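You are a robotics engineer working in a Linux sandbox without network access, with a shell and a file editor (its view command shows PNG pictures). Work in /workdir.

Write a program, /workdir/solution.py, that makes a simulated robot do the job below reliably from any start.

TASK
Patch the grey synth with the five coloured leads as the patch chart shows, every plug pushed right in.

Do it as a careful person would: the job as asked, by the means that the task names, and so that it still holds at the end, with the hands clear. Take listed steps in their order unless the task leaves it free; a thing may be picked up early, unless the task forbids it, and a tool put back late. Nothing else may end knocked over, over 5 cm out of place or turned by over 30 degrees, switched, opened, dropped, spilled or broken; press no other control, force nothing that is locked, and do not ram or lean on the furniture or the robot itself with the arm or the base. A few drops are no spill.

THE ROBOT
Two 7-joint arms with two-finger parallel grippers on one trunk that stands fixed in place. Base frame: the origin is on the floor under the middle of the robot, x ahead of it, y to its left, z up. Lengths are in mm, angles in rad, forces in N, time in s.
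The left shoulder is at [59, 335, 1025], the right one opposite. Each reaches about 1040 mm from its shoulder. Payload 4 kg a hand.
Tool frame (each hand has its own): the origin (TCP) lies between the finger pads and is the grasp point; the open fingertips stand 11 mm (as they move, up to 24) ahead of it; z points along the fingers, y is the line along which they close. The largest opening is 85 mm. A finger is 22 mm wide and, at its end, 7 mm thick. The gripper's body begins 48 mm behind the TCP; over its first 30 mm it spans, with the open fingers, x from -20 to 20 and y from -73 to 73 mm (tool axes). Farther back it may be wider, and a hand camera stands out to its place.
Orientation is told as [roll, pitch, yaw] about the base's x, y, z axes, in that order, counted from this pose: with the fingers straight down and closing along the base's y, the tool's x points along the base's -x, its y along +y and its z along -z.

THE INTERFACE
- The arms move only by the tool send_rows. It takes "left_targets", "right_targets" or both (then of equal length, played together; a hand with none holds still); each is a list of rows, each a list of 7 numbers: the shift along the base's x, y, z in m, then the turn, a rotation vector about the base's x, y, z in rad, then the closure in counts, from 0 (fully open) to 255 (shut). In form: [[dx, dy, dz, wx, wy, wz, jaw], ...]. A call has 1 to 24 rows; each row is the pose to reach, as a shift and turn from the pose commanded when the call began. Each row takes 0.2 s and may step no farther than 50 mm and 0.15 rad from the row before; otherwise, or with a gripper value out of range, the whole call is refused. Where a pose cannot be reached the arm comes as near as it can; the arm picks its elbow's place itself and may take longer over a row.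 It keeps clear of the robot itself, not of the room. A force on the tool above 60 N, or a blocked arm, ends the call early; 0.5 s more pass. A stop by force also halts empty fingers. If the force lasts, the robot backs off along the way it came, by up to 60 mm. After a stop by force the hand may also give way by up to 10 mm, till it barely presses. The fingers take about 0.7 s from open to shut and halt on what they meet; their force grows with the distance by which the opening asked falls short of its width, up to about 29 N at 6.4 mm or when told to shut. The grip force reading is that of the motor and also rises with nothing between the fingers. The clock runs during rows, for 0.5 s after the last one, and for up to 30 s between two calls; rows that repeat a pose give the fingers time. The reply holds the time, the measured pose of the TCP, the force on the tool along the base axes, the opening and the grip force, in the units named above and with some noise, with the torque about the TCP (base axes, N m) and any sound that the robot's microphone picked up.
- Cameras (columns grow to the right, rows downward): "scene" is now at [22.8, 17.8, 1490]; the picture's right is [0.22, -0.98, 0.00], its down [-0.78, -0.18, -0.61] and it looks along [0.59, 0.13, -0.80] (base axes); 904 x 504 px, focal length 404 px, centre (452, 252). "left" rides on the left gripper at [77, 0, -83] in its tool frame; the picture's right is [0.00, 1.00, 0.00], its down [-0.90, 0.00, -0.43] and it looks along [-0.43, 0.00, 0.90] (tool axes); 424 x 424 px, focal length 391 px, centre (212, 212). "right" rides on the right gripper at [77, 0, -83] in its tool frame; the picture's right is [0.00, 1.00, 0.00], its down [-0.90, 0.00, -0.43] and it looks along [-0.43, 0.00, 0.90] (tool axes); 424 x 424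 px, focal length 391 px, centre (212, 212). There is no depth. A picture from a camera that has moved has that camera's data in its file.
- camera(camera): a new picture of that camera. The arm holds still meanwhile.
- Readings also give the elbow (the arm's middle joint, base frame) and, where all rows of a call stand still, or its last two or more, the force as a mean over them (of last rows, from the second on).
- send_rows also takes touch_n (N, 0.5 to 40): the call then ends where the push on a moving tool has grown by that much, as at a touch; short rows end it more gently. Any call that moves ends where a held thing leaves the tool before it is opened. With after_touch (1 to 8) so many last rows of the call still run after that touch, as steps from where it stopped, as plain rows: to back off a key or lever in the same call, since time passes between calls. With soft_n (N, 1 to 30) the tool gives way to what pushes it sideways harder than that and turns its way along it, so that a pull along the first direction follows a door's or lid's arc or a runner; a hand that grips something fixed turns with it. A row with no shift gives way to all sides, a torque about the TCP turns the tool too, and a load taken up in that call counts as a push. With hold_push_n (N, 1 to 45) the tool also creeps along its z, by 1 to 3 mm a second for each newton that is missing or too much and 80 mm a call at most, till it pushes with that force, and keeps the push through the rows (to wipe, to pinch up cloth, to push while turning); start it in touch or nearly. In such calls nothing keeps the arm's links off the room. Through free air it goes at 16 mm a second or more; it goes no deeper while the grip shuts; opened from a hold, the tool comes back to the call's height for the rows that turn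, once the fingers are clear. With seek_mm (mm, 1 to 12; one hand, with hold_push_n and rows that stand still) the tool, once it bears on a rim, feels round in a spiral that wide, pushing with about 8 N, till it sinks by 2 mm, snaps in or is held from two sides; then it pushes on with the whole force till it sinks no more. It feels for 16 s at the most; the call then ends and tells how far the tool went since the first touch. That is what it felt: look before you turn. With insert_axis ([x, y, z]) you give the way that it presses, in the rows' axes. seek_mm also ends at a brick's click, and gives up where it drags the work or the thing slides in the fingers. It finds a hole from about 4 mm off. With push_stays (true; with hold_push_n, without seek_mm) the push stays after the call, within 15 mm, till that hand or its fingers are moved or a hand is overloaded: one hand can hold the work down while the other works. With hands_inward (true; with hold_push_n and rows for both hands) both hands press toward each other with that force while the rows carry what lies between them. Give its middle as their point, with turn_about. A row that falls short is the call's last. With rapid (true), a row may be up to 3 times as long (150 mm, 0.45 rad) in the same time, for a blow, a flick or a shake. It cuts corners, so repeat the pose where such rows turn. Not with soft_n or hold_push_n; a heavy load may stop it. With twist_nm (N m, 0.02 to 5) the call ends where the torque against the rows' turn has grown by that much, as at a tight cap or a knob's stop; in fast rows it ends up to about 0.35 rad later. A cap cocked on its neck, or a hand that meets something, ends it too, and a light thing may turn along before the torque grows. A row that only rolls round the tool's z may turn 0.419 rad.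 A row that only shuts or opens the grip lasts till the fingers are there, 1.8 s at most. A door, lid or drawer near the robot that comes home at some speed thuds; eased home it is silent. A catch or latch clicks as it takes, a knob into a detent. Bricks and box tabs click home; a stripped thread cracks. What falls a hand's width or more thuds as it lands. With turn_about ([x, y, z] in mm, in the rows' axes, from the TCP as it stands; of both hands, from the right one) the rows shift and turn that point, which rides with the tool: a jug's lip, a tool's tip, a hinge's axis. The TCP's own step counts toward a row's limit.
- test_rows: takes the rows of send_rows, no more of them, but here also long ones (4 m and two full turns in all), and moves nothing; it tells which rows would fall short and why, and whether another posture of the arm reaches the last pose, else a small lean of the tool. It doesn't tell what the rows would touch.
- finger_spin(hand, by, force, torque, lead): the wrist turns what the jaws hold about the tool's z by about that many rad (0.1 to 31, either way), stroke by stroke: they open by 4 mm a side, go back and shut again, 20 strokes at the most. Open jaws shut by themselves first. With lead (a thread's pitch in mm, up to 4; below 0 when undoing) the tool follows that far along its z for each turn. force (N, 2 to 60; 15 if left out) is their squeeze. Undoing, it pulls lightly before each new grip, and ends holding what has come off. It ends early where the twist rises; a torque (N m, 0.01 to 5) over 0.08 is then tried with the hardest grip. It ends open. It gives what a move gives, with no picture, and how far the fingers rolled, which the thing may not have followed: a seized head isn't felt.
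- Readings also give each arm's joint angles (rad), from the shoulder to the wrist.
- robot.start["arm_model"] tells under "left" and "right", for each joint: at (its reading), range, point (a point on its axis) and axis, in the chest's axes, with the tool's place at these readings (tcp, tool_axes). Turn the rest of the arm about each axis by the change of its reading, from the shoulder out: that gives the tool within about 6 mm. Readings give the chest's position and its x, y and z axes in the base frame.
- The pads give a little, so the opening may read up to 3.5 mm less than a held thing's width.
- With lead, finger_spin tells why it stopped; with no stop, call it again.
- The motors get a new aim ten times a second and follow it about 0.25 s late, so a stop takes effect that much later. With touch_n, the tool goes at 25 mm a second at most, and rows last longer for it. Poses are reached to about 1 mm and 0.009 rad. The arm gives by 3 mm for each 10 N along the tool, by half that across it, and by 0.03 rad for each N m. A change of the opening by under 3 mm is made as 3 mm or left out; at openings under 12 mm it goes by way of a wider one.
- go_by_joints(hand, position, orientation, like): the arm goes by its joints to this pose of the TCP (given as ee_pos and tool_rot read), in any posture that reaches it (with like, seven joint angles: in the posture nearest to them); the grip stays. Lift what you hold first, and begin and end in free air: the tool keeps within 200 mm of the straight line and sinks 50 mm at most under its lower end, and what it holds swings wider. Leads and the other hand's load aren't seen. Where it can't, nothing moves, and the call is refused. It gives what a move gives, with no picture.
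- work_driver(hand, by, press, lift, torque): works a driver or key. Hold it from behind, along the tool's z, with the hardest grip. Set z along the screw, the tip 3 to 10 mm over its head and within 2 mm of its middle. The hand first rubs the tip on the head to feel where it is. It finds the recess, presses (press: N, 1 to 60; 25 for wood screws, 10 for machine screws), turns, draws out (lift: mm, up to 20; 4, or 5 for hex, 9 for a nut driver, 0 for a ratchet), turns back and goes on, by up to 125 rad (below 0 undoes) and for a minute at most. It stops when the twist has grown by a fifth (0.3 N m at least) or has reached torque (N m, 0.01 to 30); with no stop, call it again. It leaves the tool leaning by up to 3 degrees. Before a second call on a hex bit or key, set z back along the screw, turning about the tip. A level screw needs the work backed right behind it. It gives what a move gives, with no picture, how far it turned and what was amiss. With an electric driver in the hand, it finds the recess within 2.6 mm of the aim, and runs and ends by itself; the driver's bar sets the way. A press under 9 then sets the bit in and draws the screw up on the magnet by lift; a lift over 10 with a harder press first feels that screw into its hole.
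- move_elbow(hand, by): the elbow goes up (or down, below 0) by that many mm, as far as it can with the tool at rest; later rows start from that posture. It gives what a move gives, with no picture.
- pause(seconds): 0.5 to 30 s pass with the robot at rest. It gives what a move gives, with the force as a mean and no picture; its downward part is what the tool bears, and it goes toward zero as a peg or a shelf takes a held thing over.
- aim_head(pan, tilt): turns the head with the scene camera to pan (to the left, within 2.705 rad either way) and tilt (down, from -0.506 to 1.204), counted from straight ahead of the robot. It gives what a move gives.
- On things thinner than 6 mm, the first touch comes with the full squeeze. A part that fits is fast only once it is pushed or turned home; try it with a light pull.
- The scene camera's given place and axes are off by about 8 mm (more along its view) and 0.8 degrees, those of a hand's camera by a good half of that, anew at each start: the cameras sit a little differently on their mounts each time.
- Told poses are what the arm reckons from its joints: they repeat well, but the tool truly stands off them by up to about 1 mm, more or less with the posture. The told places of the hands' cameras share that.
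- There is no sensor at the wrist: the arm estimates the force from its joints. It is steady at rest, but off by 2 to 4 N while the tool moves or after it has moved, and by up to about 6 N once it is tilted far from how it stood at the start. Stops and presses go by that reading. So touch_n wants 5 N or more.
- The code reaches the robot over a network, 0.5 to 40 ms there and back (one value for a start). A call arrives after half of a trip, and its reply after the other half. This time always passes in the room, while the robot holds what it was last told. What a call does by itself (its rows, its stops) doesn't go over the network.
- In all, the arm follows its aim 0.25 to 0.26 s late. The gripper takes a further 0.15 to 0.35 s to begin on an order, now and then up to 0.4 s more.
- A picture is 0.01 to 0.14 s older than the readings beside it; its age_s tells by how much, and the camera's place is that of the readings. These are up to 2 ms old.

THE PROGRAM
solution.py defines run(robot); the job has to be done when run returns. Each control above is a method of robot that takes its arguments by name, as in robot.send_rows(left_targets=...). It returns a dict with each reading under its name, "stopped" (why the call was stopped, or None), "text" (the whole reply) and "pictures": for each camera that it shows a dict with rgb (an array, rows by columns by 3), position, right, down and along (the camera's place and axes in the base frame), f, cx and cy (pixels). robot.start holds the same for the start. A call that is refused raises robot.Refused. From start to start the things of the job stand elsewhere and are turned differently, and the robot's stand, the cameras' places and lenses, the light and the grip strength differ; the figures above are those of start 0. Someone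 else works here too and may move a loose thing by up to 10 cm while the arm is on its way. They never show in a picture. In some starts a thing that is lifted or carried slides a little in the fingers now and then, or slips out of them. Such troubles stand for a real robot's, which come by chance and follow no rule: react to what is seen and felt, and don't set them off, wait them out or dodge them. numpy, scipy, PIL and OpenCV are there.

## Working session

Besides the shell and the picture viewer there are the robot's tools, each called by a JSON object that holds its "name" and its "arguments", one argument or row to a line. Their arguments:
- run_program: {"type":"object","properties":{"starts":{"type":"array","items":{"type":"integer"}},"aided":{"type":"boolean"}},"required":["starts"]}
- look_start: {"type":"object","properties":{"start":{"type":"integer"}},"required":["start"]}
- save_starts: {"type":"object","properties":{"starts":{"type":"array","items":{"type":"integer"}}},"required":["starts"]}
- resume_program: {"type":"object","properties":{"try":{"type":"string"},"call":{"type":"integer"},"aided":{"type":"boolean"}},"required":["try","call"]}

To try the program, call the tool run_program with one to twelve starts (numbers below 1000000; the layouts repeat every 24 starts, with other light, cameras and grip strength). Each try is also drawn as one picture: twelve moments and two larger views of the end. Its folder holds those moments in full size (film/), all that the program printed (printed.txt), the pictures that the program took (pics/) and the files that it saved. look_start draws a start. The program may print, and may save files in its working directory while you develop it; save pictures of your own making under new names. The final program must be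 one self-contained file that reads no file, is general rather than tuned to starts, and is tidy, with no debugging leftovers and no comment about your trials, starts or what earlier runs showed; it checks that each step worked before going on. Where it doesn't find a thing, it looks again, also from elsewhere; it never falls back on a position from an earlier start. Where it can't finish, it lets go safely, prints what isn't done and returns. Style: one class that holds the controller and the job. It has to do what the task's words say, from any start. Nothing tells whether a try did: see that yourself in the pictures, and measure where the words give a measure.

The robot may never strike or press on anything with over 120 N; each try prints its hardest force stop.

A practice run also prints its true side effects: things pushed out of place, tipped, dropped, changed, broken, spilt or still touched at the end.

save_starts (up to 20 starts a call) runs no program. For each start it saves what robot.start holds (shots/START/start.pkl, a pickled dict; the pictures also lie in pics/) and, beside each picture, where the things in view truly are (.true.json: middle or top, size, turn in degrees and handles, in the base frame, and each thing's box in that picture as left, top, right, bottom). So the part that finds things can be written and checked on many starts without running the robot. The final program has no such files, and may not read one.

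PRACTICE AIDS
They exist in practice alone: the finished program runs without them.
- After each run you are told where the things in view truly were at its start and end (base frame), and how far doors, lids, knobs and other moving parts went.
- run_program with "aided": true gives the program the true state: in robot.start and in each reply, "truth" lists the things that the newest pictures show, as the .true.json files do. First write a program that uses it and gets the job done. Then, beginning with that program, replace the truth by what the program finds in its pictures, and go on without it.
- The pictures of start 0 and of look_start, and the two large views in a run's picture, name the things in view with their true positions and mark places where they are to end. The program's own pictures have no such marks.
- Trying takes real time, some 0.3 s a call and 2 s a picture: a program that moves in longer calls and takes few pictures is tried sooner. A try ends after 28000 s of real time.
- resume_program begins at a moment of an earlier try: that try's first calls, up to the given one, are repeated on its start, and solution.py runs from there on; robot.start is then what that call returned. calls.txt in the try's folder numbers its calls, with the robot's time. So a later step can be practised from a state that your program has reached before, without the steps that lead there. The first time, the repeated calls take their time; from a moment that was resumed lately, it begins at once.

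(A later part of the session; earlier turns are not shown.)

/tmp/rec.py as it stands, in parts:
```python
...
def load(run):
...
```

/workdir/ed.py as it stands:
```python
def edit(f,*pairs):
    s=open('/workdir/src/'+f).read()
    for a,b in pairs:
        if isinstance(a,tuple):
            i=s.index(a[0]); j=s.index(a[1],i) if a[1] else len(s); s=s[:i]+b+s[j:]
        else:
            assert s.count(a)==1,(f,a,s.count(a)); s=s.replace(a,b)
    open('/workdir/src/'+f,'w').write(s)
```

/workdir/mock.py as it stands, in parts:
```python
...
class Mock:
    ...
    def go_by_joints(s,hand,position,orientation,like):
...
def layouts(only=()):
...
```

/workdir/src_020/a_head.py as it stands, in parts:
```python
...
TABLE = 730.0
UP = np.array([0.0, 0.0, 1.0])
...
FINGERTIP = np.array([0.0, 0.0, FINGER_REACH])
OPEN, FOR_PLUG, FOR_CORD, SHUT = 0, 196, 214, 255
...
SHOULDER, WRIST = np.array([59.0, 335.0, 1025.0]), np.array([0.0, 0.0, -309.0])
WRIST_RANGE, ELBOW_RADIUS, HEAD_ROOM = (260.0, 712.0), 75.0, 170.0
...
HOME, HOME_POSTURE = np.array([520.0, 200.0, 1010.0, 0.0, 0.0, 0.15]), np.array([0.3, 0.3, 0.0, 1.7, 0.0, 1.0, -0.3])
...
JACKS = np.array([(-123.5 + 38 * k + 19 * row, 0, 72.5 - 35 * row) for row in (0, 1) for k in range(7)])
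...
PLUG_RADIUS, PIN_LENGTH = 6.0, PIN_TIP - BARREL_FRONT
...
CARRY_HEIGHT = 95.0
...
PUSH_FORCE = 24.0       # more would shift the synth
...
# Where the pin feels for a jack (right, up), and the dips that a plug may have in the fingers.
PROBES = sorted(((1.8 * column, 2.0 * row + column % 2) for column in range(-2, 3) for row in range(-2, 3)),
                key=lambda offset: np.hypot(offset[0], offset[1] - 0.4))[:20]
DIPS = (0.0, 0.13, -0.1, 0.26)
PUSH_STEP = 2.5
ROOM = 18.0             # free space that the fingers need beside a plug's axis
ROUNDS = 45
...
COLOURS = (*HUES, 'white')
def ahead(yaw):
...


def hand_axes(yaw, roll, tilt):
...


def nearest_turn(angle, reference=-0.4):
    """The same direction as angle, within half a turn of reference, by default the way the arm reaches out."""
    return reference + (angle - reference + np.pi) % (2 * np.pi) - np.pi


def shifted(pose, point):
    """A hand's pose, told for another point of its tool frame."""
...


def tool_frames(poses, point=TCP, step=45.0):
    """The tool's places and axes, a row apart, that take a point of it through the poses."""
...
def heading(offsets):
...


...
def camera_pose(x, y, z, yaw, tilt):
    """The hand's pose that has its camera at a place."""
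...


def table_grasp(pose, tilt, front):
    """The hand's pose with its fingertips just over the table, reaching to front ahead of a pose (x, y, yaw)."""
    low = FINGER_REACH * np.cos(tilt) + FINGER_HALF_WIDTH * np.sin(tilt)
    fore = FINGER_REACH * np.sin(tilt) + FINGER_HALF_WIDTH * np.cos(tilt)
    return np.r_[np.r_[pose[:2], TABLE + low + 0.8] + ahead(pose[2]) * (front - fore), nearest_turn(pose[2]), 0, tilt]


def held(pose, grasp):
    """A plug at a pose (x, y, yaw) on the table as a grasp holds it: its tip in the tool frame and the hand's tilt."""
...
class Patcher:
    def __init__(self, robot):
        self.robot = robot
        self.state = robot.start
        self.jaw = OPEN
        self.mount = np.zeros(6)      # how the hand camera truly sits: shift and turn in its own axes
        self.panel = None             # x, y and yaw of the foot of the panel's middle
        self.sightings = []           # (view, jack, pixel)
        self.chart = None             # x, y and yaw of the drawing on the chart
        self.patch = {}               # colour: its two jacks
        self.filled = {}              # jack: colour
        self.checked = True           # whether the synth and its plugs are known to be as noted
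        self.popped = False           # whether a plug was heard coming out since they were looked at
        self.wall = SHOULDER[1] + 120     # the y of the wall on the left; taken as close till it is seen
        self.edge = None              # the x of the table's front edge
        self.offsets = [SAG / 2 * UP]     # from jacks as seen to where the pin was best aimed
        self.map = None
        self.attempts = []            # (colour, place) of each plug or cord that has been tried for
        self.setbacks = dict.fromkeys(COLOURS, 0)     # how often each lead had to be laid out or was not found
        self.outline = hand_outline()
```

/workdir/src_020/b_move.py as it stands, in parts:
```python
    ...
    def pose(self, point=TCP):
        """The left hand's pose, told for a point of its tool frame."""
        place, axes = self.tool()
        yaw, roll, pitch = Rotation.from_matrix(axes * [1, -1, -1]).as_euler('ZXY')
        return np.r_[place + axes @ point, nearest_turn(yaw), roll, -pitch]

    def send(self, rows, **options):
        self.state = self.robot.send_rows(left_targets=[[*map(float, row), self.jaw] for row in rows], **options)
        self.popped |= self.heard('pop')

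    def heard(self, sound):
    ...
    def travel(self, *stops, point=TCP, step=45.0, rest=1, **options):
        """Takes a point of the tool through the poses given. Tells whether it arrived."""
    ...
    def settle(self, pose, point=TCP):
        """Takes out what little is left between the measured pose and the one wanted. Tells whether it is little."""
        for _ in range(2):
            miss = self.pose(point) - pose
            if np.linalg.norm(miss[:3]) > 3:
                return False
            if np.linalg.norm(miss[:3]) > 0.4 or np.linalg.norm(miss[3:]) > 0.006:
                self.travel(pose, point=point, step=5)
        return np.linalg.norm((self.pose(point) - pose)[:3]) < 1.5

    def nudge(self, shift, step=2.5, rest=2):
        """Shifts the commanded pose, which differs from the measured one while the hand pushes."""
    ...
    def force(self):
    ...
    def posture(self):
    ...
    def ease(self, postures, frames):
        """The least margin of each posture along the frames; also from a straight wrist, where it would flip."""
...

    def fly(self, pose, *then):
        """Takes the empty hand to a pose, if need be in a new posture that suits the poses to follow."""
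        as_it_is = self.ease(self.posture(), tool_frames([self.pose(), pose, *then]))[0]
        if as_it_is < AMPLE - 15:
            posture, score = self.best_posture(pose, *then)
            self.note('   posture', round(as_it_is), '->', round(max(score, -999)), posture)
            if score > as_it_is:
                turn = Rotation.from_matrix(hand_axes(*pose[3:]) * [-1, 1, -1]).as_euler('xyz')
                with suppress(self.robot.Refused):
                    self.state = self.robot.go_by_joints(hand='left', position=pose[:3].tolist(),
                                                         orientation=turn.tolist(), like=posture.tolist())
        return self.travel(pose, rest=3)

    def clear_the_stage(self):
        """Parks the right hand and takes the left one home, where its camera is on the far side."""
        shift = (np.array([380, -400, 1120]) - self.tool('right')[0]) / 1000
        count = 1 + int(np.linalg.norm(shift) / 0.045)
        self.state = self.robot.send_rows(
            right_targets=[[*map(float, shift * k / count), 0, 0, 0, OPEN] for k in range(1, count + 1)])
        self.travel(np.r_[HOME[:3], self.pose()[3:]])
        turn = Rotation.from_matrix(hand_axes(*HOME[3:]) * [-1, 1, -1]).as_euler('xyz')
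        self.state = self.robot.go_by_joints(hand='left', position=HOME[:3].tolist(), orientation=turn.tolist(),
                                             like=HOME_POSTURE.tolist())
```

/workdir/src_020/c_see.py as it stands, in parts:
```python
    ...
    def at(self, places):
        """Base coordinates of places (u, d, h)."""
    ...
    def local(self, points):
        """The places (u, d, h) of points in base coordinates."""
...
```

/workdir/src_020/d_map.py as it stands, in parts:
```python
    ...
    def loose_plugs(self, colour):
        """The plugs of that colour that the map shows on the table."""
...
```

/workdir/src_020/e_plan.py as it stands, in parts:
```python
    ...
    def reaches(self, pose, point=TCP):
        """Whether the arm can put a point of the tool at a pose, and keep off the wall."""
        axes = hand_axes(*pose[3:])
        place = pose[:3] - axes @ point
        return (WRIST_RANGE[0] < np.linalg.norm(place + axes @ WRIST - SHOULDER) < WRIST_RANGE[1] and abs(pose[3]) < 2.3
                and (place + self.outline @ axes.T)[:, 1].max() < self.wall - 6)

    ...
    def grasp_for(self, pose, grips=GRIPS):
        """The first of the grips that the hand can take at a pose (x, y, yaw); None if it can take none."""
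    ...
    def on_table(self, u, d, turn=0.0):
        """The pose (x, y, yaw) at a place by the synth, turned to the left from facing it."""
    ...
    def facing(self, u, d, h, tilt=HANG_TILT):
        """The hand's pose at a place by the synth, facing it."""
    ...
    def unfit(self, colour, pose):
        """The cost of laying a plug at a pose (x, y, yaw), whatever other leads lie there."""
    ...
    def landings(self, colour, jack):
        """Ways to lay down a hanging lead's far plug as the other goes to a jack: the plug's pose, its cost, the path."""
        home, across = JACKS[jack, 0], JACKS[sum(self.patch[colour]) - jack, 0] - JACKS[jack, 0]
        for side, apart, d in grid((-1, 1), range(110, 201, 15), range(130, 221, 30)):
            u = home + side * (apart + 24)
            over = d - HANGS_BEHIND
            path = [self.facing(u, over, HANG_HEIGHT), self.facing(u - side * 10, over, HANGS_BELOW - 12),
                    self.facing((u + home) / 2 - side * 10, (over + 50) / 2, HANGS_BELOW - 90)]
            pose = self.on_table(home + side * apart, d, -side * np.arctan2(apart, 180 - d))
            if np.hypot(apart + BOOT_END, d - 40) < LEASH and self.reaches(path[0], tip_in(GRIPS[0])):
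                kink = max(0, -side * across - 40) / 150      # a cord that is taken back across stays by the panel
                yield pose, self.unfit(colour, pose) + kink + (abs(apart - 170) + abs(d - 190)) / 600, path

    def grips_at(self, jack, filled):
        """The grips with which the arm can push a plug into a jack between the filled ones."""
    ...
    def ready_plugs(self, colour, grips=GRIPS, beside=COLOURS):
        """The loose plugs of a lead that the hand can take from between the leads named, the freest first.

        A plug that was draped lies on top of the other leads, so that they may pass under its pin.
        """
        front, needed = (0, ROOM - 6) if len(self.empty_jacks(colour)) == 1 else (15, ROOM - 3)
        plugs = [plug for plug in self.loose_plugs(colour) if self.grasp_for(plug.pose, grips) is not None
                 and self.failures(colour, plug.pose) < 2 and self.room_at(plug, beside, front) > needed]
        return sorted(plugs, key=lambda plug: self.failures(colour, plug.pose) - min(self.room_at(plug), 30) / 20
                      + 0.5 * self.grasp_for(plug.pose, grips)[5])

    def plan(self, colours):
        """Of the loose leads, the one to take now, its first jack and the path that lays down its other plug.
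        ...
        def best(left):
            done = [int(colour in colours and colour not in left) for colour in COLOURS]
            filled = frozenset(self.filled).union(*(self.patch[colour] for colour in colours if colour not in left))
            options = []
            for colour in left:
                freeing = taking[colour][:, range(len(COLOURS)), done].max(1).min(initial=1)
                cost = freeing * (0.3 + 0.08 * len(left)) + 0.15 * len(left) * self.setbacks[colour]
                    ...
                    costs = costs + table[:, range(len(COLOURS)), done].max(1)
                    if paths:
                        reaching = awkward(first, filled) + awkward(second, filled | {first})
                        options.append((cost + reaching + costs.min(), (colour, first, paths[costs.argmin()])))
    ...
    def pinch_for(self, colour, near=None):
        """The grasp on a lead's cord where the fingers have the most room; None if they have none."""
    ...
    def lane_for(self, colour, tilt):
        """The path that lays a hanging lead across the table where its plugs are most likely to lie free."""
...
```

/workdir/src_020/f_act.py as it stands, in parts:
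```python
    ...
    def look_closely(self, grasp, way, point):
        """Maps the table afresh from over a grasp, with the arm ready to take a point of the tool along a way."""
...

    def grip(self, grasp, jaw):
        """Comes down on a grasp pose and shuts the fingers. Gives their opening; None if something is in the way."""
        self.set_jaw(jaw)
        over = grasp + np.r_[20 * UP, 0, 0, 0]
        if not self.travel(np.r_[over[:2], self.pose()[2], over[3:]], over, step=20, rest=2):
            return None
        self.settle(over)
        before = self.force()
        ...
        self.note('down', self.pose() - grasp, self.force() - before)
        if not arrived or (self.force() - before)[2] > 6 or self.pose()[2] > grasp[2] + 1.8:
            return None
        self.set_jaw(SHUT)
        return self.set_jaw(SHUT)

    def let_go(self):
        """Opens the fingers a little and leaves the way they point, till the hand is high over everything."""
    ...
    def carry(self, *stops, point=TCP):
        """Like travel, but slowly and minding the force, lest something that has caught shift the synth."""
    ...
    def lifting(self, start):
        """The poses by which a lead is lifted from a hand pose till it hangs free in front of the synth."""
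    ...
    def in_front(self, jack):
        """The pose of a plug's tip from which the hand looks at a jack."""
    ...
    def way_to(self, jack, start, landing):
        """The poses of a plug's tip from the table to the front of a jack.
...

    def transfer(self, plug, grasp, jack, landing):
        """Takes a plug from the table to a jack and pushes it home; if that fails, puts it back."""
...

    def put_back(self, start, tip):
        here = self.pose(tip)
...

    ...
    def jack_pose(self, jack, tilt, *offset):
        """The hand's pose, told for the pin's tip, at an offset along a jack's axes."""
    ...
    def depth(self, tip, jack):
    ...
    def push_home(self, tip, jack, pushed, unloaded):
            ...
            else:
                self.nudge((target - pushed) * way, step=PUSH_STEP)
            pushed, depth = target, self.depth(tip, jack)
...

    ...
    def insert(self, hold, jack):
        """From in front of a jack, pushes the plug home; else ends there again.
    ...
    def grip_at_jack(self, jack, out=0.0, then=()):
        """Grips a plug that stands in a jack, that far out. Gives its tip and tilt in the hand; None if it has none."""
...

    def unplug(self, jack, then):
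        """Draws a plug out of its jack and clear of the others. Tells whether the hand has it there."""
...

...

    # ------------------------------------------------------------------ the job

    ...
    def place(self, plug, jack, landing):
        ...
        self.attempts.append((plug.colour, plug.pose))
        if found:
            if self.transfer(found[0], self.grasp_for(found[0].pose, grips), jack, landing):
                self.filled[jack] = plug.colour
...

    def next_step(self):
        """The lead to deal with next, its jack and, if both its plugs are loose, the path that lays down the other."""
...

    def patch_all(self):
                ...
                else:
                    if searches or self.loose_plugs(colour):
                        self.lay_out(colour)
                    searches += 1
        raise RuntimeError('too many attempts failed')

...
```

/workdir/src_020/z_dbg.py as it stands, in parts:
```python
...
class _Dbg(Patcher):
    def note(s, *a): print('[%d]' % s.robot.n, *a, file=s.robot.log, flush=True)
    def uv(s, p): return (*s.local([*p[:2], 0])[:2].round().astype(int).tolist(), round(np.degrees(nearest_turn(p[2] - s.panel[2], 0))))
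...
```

```bash
cd /workdir && cat > /tmp/e.py <<'EOF'
from ed import edit
edit('a_head.py',
 (("PROBES = sorted(", "DIPS ="), '''PROBES = sorted(((1.8 * column, 2.0 * row + column % 2) for column in range(-2, 3) for row in range(-4, 4)),
                key=lambda offset: np.hypot(1.5 * offset[0], offset[1] - 0.3))[:27]
'''),
 ("PUSH_STEP = 2.5\n", ""),
 ('''def nearest_turn(angle, reference=-0.4):
    """The same direction as angle, within half a turn of reference, by default the way the arm reaches out."""
''','''def nearest_turn(angle, reference):
    """The same direction as angle, within half a turn of reference."""
'''),
 ('''    return np.r_[np.r_[pose[:2], TABLE + low + 0.8] + ahead(pose[2]) * (front - fore), nearest_turn(pose[2]), 0, tilt]
''','''    yaw = nearest_turn(pose[2], heading(pose[:2] - SHOULDER[:2]) + 0.25)
    return np.r_[np.r_[pose[:2], TABLE + low + 0.8] + ahead(yaw) * (front - fore), yaw, 0, tilt]
'''),
 ("        self.jaw = OPEN\n", "        self.jaw = OPEN\n        self.yaw = 0.0                # the hand's last yaw, which tells which way round it has turned\n"),
 ("        self.setbacks =", "        self.drapes = []              # (colour, place) from which each lead has been let down\n        self.setbacks ="),
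)
edit('b_move.py',
 ("nearest_turn(yaw), roll", "nearest_turn(yaw, self.yaw), roll"),
 ("        self.popped |= self.heard('pop')\n", "        self.yaw = self.pose()[3]\n        self.popped |= self.heard('pop')\n"),
 ("[:3]) < 1.5\n", "[:3]) < 2.5\n"),
 ('''                turn = Rotation.from_matrix(hand_axes(*pose[3:]) * [-1, 1, -1]).as_euler('xyz')
                with suppress(self.robot.Refused):
                    self.state = self.robot.go_by_joints(hand='left', position=pose[:3].tolist(),
                                                         orientation=turn.tolist(), like=posture.tolist())
''','''                with suppress(self.robot.Refused):
                    self.swing(pose, posture)
'''),
 ('''    def fly(self, pose, *then):''','''    def swing(self, pose, posture):
        """Takes the hand to a pose by the joints."""
        turn = Rotation.from_matrix(hand_axes(*pose[3:]) * [-1, 1, -1]).as_euler('xyz')
        self.state = self.robot.go_by_joints(hand='left', position=pose[:3].tolist(), orientation=turn.tolist(),
                                             like=posture.tolist())
        self.yaw = pose[3]

    def fly(self, pose, *then):'''),
 (("        turn = Rotation.from_matrix(hand_axes(*HOME[3:])", None), "        self.swing(HOME, HOME_POSTURE)\n\n"),
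)
edit('e_plan.py',
 (" < WRIST_RANGE[1] and abs(pose[3]) < 2.3\n", " < WRIST_RANGE[1]\n"),
 ('''                yield pose, self.unfit(colour, pose) + kink + (abs(apart - 170) + abs(d - 190)) / 600, path
''','''                tried = sum(np.exp(-np.linalg.norm(place - path[0]) / 50) for other, place in self.drapes if other == colour)
                yield pose, self.unfit(colour, pose) + kink + tried + (abs(apart - 170) + abs(d - 190)) / 600, path
'''),
 ("                      + 0.5 * self.grasp_for(plug.pose, grips)[5])", "                      + np.abs(self.grasp_for(plug.pose, grips)[3:]) @ [0.05, 0, 0.5])"),
 ("                    if paths:\n", "                    if paths and second not in filled:\n"),
)
edit('f_act.py',
 ('''    def grip(self, grasp, jaw):
        """Comes down on a grasp pose and shuts the fingers. Gives their opening; None if something is in the way."""
''','''    def grip(self, grasp, jaw):
        """Comes down on a grasp and shuts the fingers. Gives their opening, or 0 if something is in the way."""
'''),
 ('''over, step=20, rest=2):
            return None''','''over, step=20, rest=2):
            return 0'''),
 ('''> grasp[2] + 1.8:
            return None
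''','''> grasp[2] + 1.8:
            return 0
        if jaw == FOR_CORD:
            self.nudge(-1.5 * UP)     # a cord is so thin that the fingertips have to touch the table
'''),
 (("    def transfer(self", "    def put_back("), '''    def deliver(self, colour, hold, jack, landing, start):
        """Carries a plug to its jack and pushes it home; if that fails, lays it down at the start of its way."""
        if landing:
            self.drapes.append((colour, landing[0]))
        if self.carry(*self.way_to(jack, self.pose(hold.tip), landing), point=hold.tip) and self.insert(hold, jack):
            self.filled[jack] = colour
            self.checked &= len(self.filled) < 2 * len(COLOURS)
        else:
            self.put_back(start, hold.tip)

'''),
 ("step=PUSH_STEP)", ")"), ("way, )", "way)"),
 (("    def unplug(self", "    # ------------------------------------------------------------------ the job"), '''    def unplug(self, hold, jack):
        """Draws the plug in the hand out of its jack and clear of the others. Tells whether it came."""
        forward, popped, self.checked = ahead(self.panel[2]), self.popped, False
        for _ in range(8):
            self.nudge(-3 * forward)
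            self.note(' pull', self.depth(hold.tip, jack), self.force() - hold.unloaded)
            if (self.force() - hold.unloaded) @ forward > PUSH_FORCE:
                self.nudge((PIN_LENGTH - self.depth(hold.tip, jack) + 7) * forward)
                return False
        self.popped = popped
        del self.filled[jack]
        return True

    def drape_again(self, colour):
        """Takes a lead's first plug out and back by another way, as the fingers can't get at its second one."""
        _, jack, landing = self.plan([colour])
        self.note('==', colour, 'again', jack, self.local(landing[0][:3]).round())
        hold = self.grip_at_jack(jack, then=self.way_to(jack, self.in_front(jack), landing))
        if hold and self.unplug(hold, jack):
            self.carry(self.jack_pose(jack, hold.tilt, -18, 0, CARRY_HEIGHT - JACKS[jack, 2]), point=hold.tip)
            self.deliver(colour, hold, jack, landing, self.facing(JACKS[jack, 0], 180, PLUG_RADIUS, hold.tilt))
        self.let_go()

    def lay_out(self, colour):
        """Takes a lead whose plugs the fingers can't get at by its cord, and lays it where they can."""
        self.setbacks[colour] += 1
        self.note('==', colour, 'lay')
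        if (rough := self.pinch_for(colour)) is None:
            return
        lane = self.lane_for(colour, rough[5])
        self.attempts.append((colour, rough))
        self.look_closely(rough, self.lifting(rough) + lane, FINGERTIP)
        grasp = self.pinch_for(colour, near=rough)
        self.note('pinch at', self.uv(rough[[0, 1, 3]]), grasp is not None and self.uv(grasp[[0, 1, 3]]), rough[5])
        if grasp is not None and self.grip(grasp, FOR_CORD) > 0.9:
            self.note('lane', self.state['left_grip_width'], self.local(lane[0][:3]).round(), self.local(lane[1][:3]).round())
            self.carry(*self.lifting(self.pose(FINGERTIP)), *lane, point=FINGERTIP)
        self.let_go()

'''),
 (("        if found:\n", "    def next_step"), '''        if found and abs(self.grip(self.grasp_for(found[0].pose, grips), FOR_PLUG) - 2 * PLUG_RADIUS) < 2:
            self.note('shut', self.state['left_grip_width'])
            hold = held(found[0].pose, self.pose())
            self.deliver(plug.colour, hold, jack, landing, self.pose(hold.tip))
        self.let_go()

'''),
 ('''                    if searches or self.loose_plugs(colour):
                        self.lay_out(colour)
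''','''                    if searches or self.loose_plugs(colour):
                        (self.lay_out if landing else self.drape_again)(colour)
'''),
)
edit('z_dbg.py',)
EOF
PYTHONPATH=/workdir python3 /tmp/e.py && sh mk.sh && grep -n "nearest_turn" src/*.py | cut -c1-170; cat t_plan.py | head -30; python3 - <<'EOF'
import pickle
print([ [round(x) for x in pickle.load(open(f'/workdir/shots/{s}/start.pkl','rb'))['left_ee_pos']] for s in range(24)])
EOF
```

```text
src/a_head.py:84:def nearest_turn(angle, reference):
src/a_head.py:165:    yaw = nearest_turn(pose[2], heading(pose[:2] - SHOULDER[:2]) + 0.25)
src/b_move.py:12:        return np.r_[place + axes @ point, nearest_turn(yaw, self.yaw), roll, -pitch]
src/b_move.py:114:        postures = nearest_turn(np.r_[postures, flipped], 0)
src/z_dbg.py:25:    def uv(s, p): return (*s.local([*p[:2], 0])[:2].round().astype(int).tolist(), round(np.degrees(nearest_turn(p[2] - s.panel[2], 0))))
import numpy as np,cv2,rec,sys,time
import solution; from solution import *
GOOD={'red':(0,9),'yellow':(4,7),'green':(5,10),'blue':(3,11),'white':(6,13)}
def build(R,ns):
    p,_=rec.patcher(R[ns[-1]]); V=[rec.patcher(R[n])[1] for n in ns]
    p.__class__=solution._Dbg; p.robot=SimpleNamespace(n=999,log=sys.stdout); p.patch=GOOD
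    it=iter(V[:3]); p.look_from=lambda *a: V[:3]
    t=time.time(); print('synth ok',p.survey(*SURVEYS[0]),round(time.time()-t,1))
    for v in V[3:]: p.draw_map(v,0.3)
    return p
if __name__=='__main__':
    R=rec.load(sys.argv[1]); p=build(R,[int(a) for a in sys.argv[2:]])
    t=time.time(); plug,jack=p.next_step(); print(plug.colour,jack,p.uv(plug.pose),p.room_at(plug),round(time.time()-t,1))
    for c in COLOURS:
        for g in p.loose_plugs(c):
            r=p.room_at(g); print(c,p.uv(g.pose),round(g.score,2),round(r),(None if p.grasp_for(g.pose) is None else p.grasp_for(g.pose)[5]))
            if r<ROOM or p.grasp_for(g.pose) is None: t=time.time(); p.plan_drag(g); print(round(time.time()-t,1))
[[472, 269, 1031], [470, 273, 1075], [468, 344, 1018], [450, 304, 1114], [458, 293, 1068], [448, 380, 1046], [462, 424, 1104], [480, 403, 1116], [495, 369, 1021], [446, 311, 1114], [401, 503, 1121], [448, 432, 1047], [381, 498, 1121], [457, 294, 1087], [506, 415, 1034], [490, 392, 1064], [487, 352, 1055], [406, 455, 1114], [412, 473, 1121], [483, 320, 1033], [490, 405, 1065], [485, 397, 1092], [467, 279, 1070], [451, 436, 1114]]
```

```bash
cd /workdir && cat > /tmp/e.py <<'EOF'
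from ed import edit
edit('f_act.py',
 (("        if found and abs(self.grip", "    def next_step"), '''        if found:
            closer = self.grasp_for(found[0].pose, grips)
            closer[3] = nearest_turn(closer[3], grasp[3])
            if abs(self.grip(closer, FOR_PLUG) - 2 * PLUG_RADIUS) < 2:
                self.note('shut', self.state['left_grip_width'])
                hold = held(found[0].pose, self.pose())
                self.deliver(plug.colour, hold, jack, landing, self.pose(hold.tip))
            self.let_go()

'''))
EOF
PYTHONPATH=/workdir python3 /tmp/e.py && sh mk.sh && cat > t_back.py <<'EOF'
from mock import *
import multiprocessing as mp
def work(only):
  out=[]
  for s,p in layouts([only]):
    res=[]
    for u,jack in ((-200,0),(-40,6),(170,5)):
        row=[]
        for deg in (130,150,165,180,195,210,230):
            p.filled={}
            p.fly(camera_pose(*p.at([0,120,370]),0,.52)); p.fly(camera_pose(*np.clip(p.at([190,90,370]),[0,-150,0],[999,999,1999]),0,.52))
            pose=p.on_table(u,190,np.radians(deg)); p.map.layers['foreign']*=0
            grasp=p.grasp_for(pose,p.grips_at(jack,p.filled))
            if grasp is None: row.append('  --'); continue
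            hold=held(pose,grasp); way=p.way_to(jack,shifted(grasp,hold.tip),None)+[p.jack_pose(jack,hold.tilt,14,0,0)]
            st=(*grasp[:2],TABLE+230,grasp[3],.35); fb=not p.reaches(camera_pose(*st))
            if fb: st=(max(grasp[0],450),np.clip(grasp[1],-130,p.wall-70),TABLE+230,0,.2)
            then=[grasp,*(shifted(w,-hold.tip) for w in way)]
            ok=p.fly(camera_pose(*st),*then); e=p.ease(p.posture(),tool_frames([p.pose(),*then]))[0]
            ok2=p.travel(*then); row.append('%3d%s'%(e,'' if ok and ok2 else '!')+('f' if fb else ''))
        res.append(' '.join(row))
    out.append('%2d %s'%(s,' | '.join(res)))
  return out
Mock.move_elbow=lambda s,**k:s.p.state
if __name__=='__main__':
    with mp.Pool(4) as P:
        for o in P.map(work,[str(s) for s in (0,2,4,8,12,13,16,17,19,21,22,23)]): print(*o)
EOF
nproc; OMP_NUM_THREADS=1 python3 t_back.py
```

```text
2
 0  62  62  58  58  56  63  65 |  73  56  65  65  57  49  41 |  23f  53f  68f  73f  65f  85  93
 2  78  69  60  60  55  52  49 |  50  69  71  73  74  74  60 |   --   --   --   --   --  80f  86
 4  61  62  62  54  49  33f   -- |  81  74  63  55  51  46  43 |  60f  26f  58  66  67  67  68
 8  66  65  64  66  62  40  58f |  73  80  66  69  65  66  74 |  69  59  36  62  63  62  63
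12  58  59  60  59  49  58f   -- |  68  56  63  56  54  50  64 |  60  49  45  61  65  65  65
13  64  64  64  64  55  24f   -- |  85  91  70  58  66  77  70 |  60  50f  23f  54  65  72  72
16  34  34  34  34  21  34f   -- |  66  66  45  24  12  11   2 |  35  49  50  51  52  53  54
17  64  72  59  70  61  41  68f |  71  75  61  70  65  68  75 |  70  57  34  63  66  63  66
19  44  44  42  33  35  39  34f |  75  52  37  22   9   8  -3! |  30  48  56  57  58  59  61
21  74  74  72  53  36   --   -- |  55  66  68  64  54  50  69 |  67  62  56  52  52  55  55
22  69  76  66  63  50  65  64 |  91  62  42  61  74  70  61 |  39f  11f  61f  79f  75f  94  95
23  72  73  65  50   --   --   -- |  53  66  73  66  54  48  63 |  68  65  56  54  56  67  67
```

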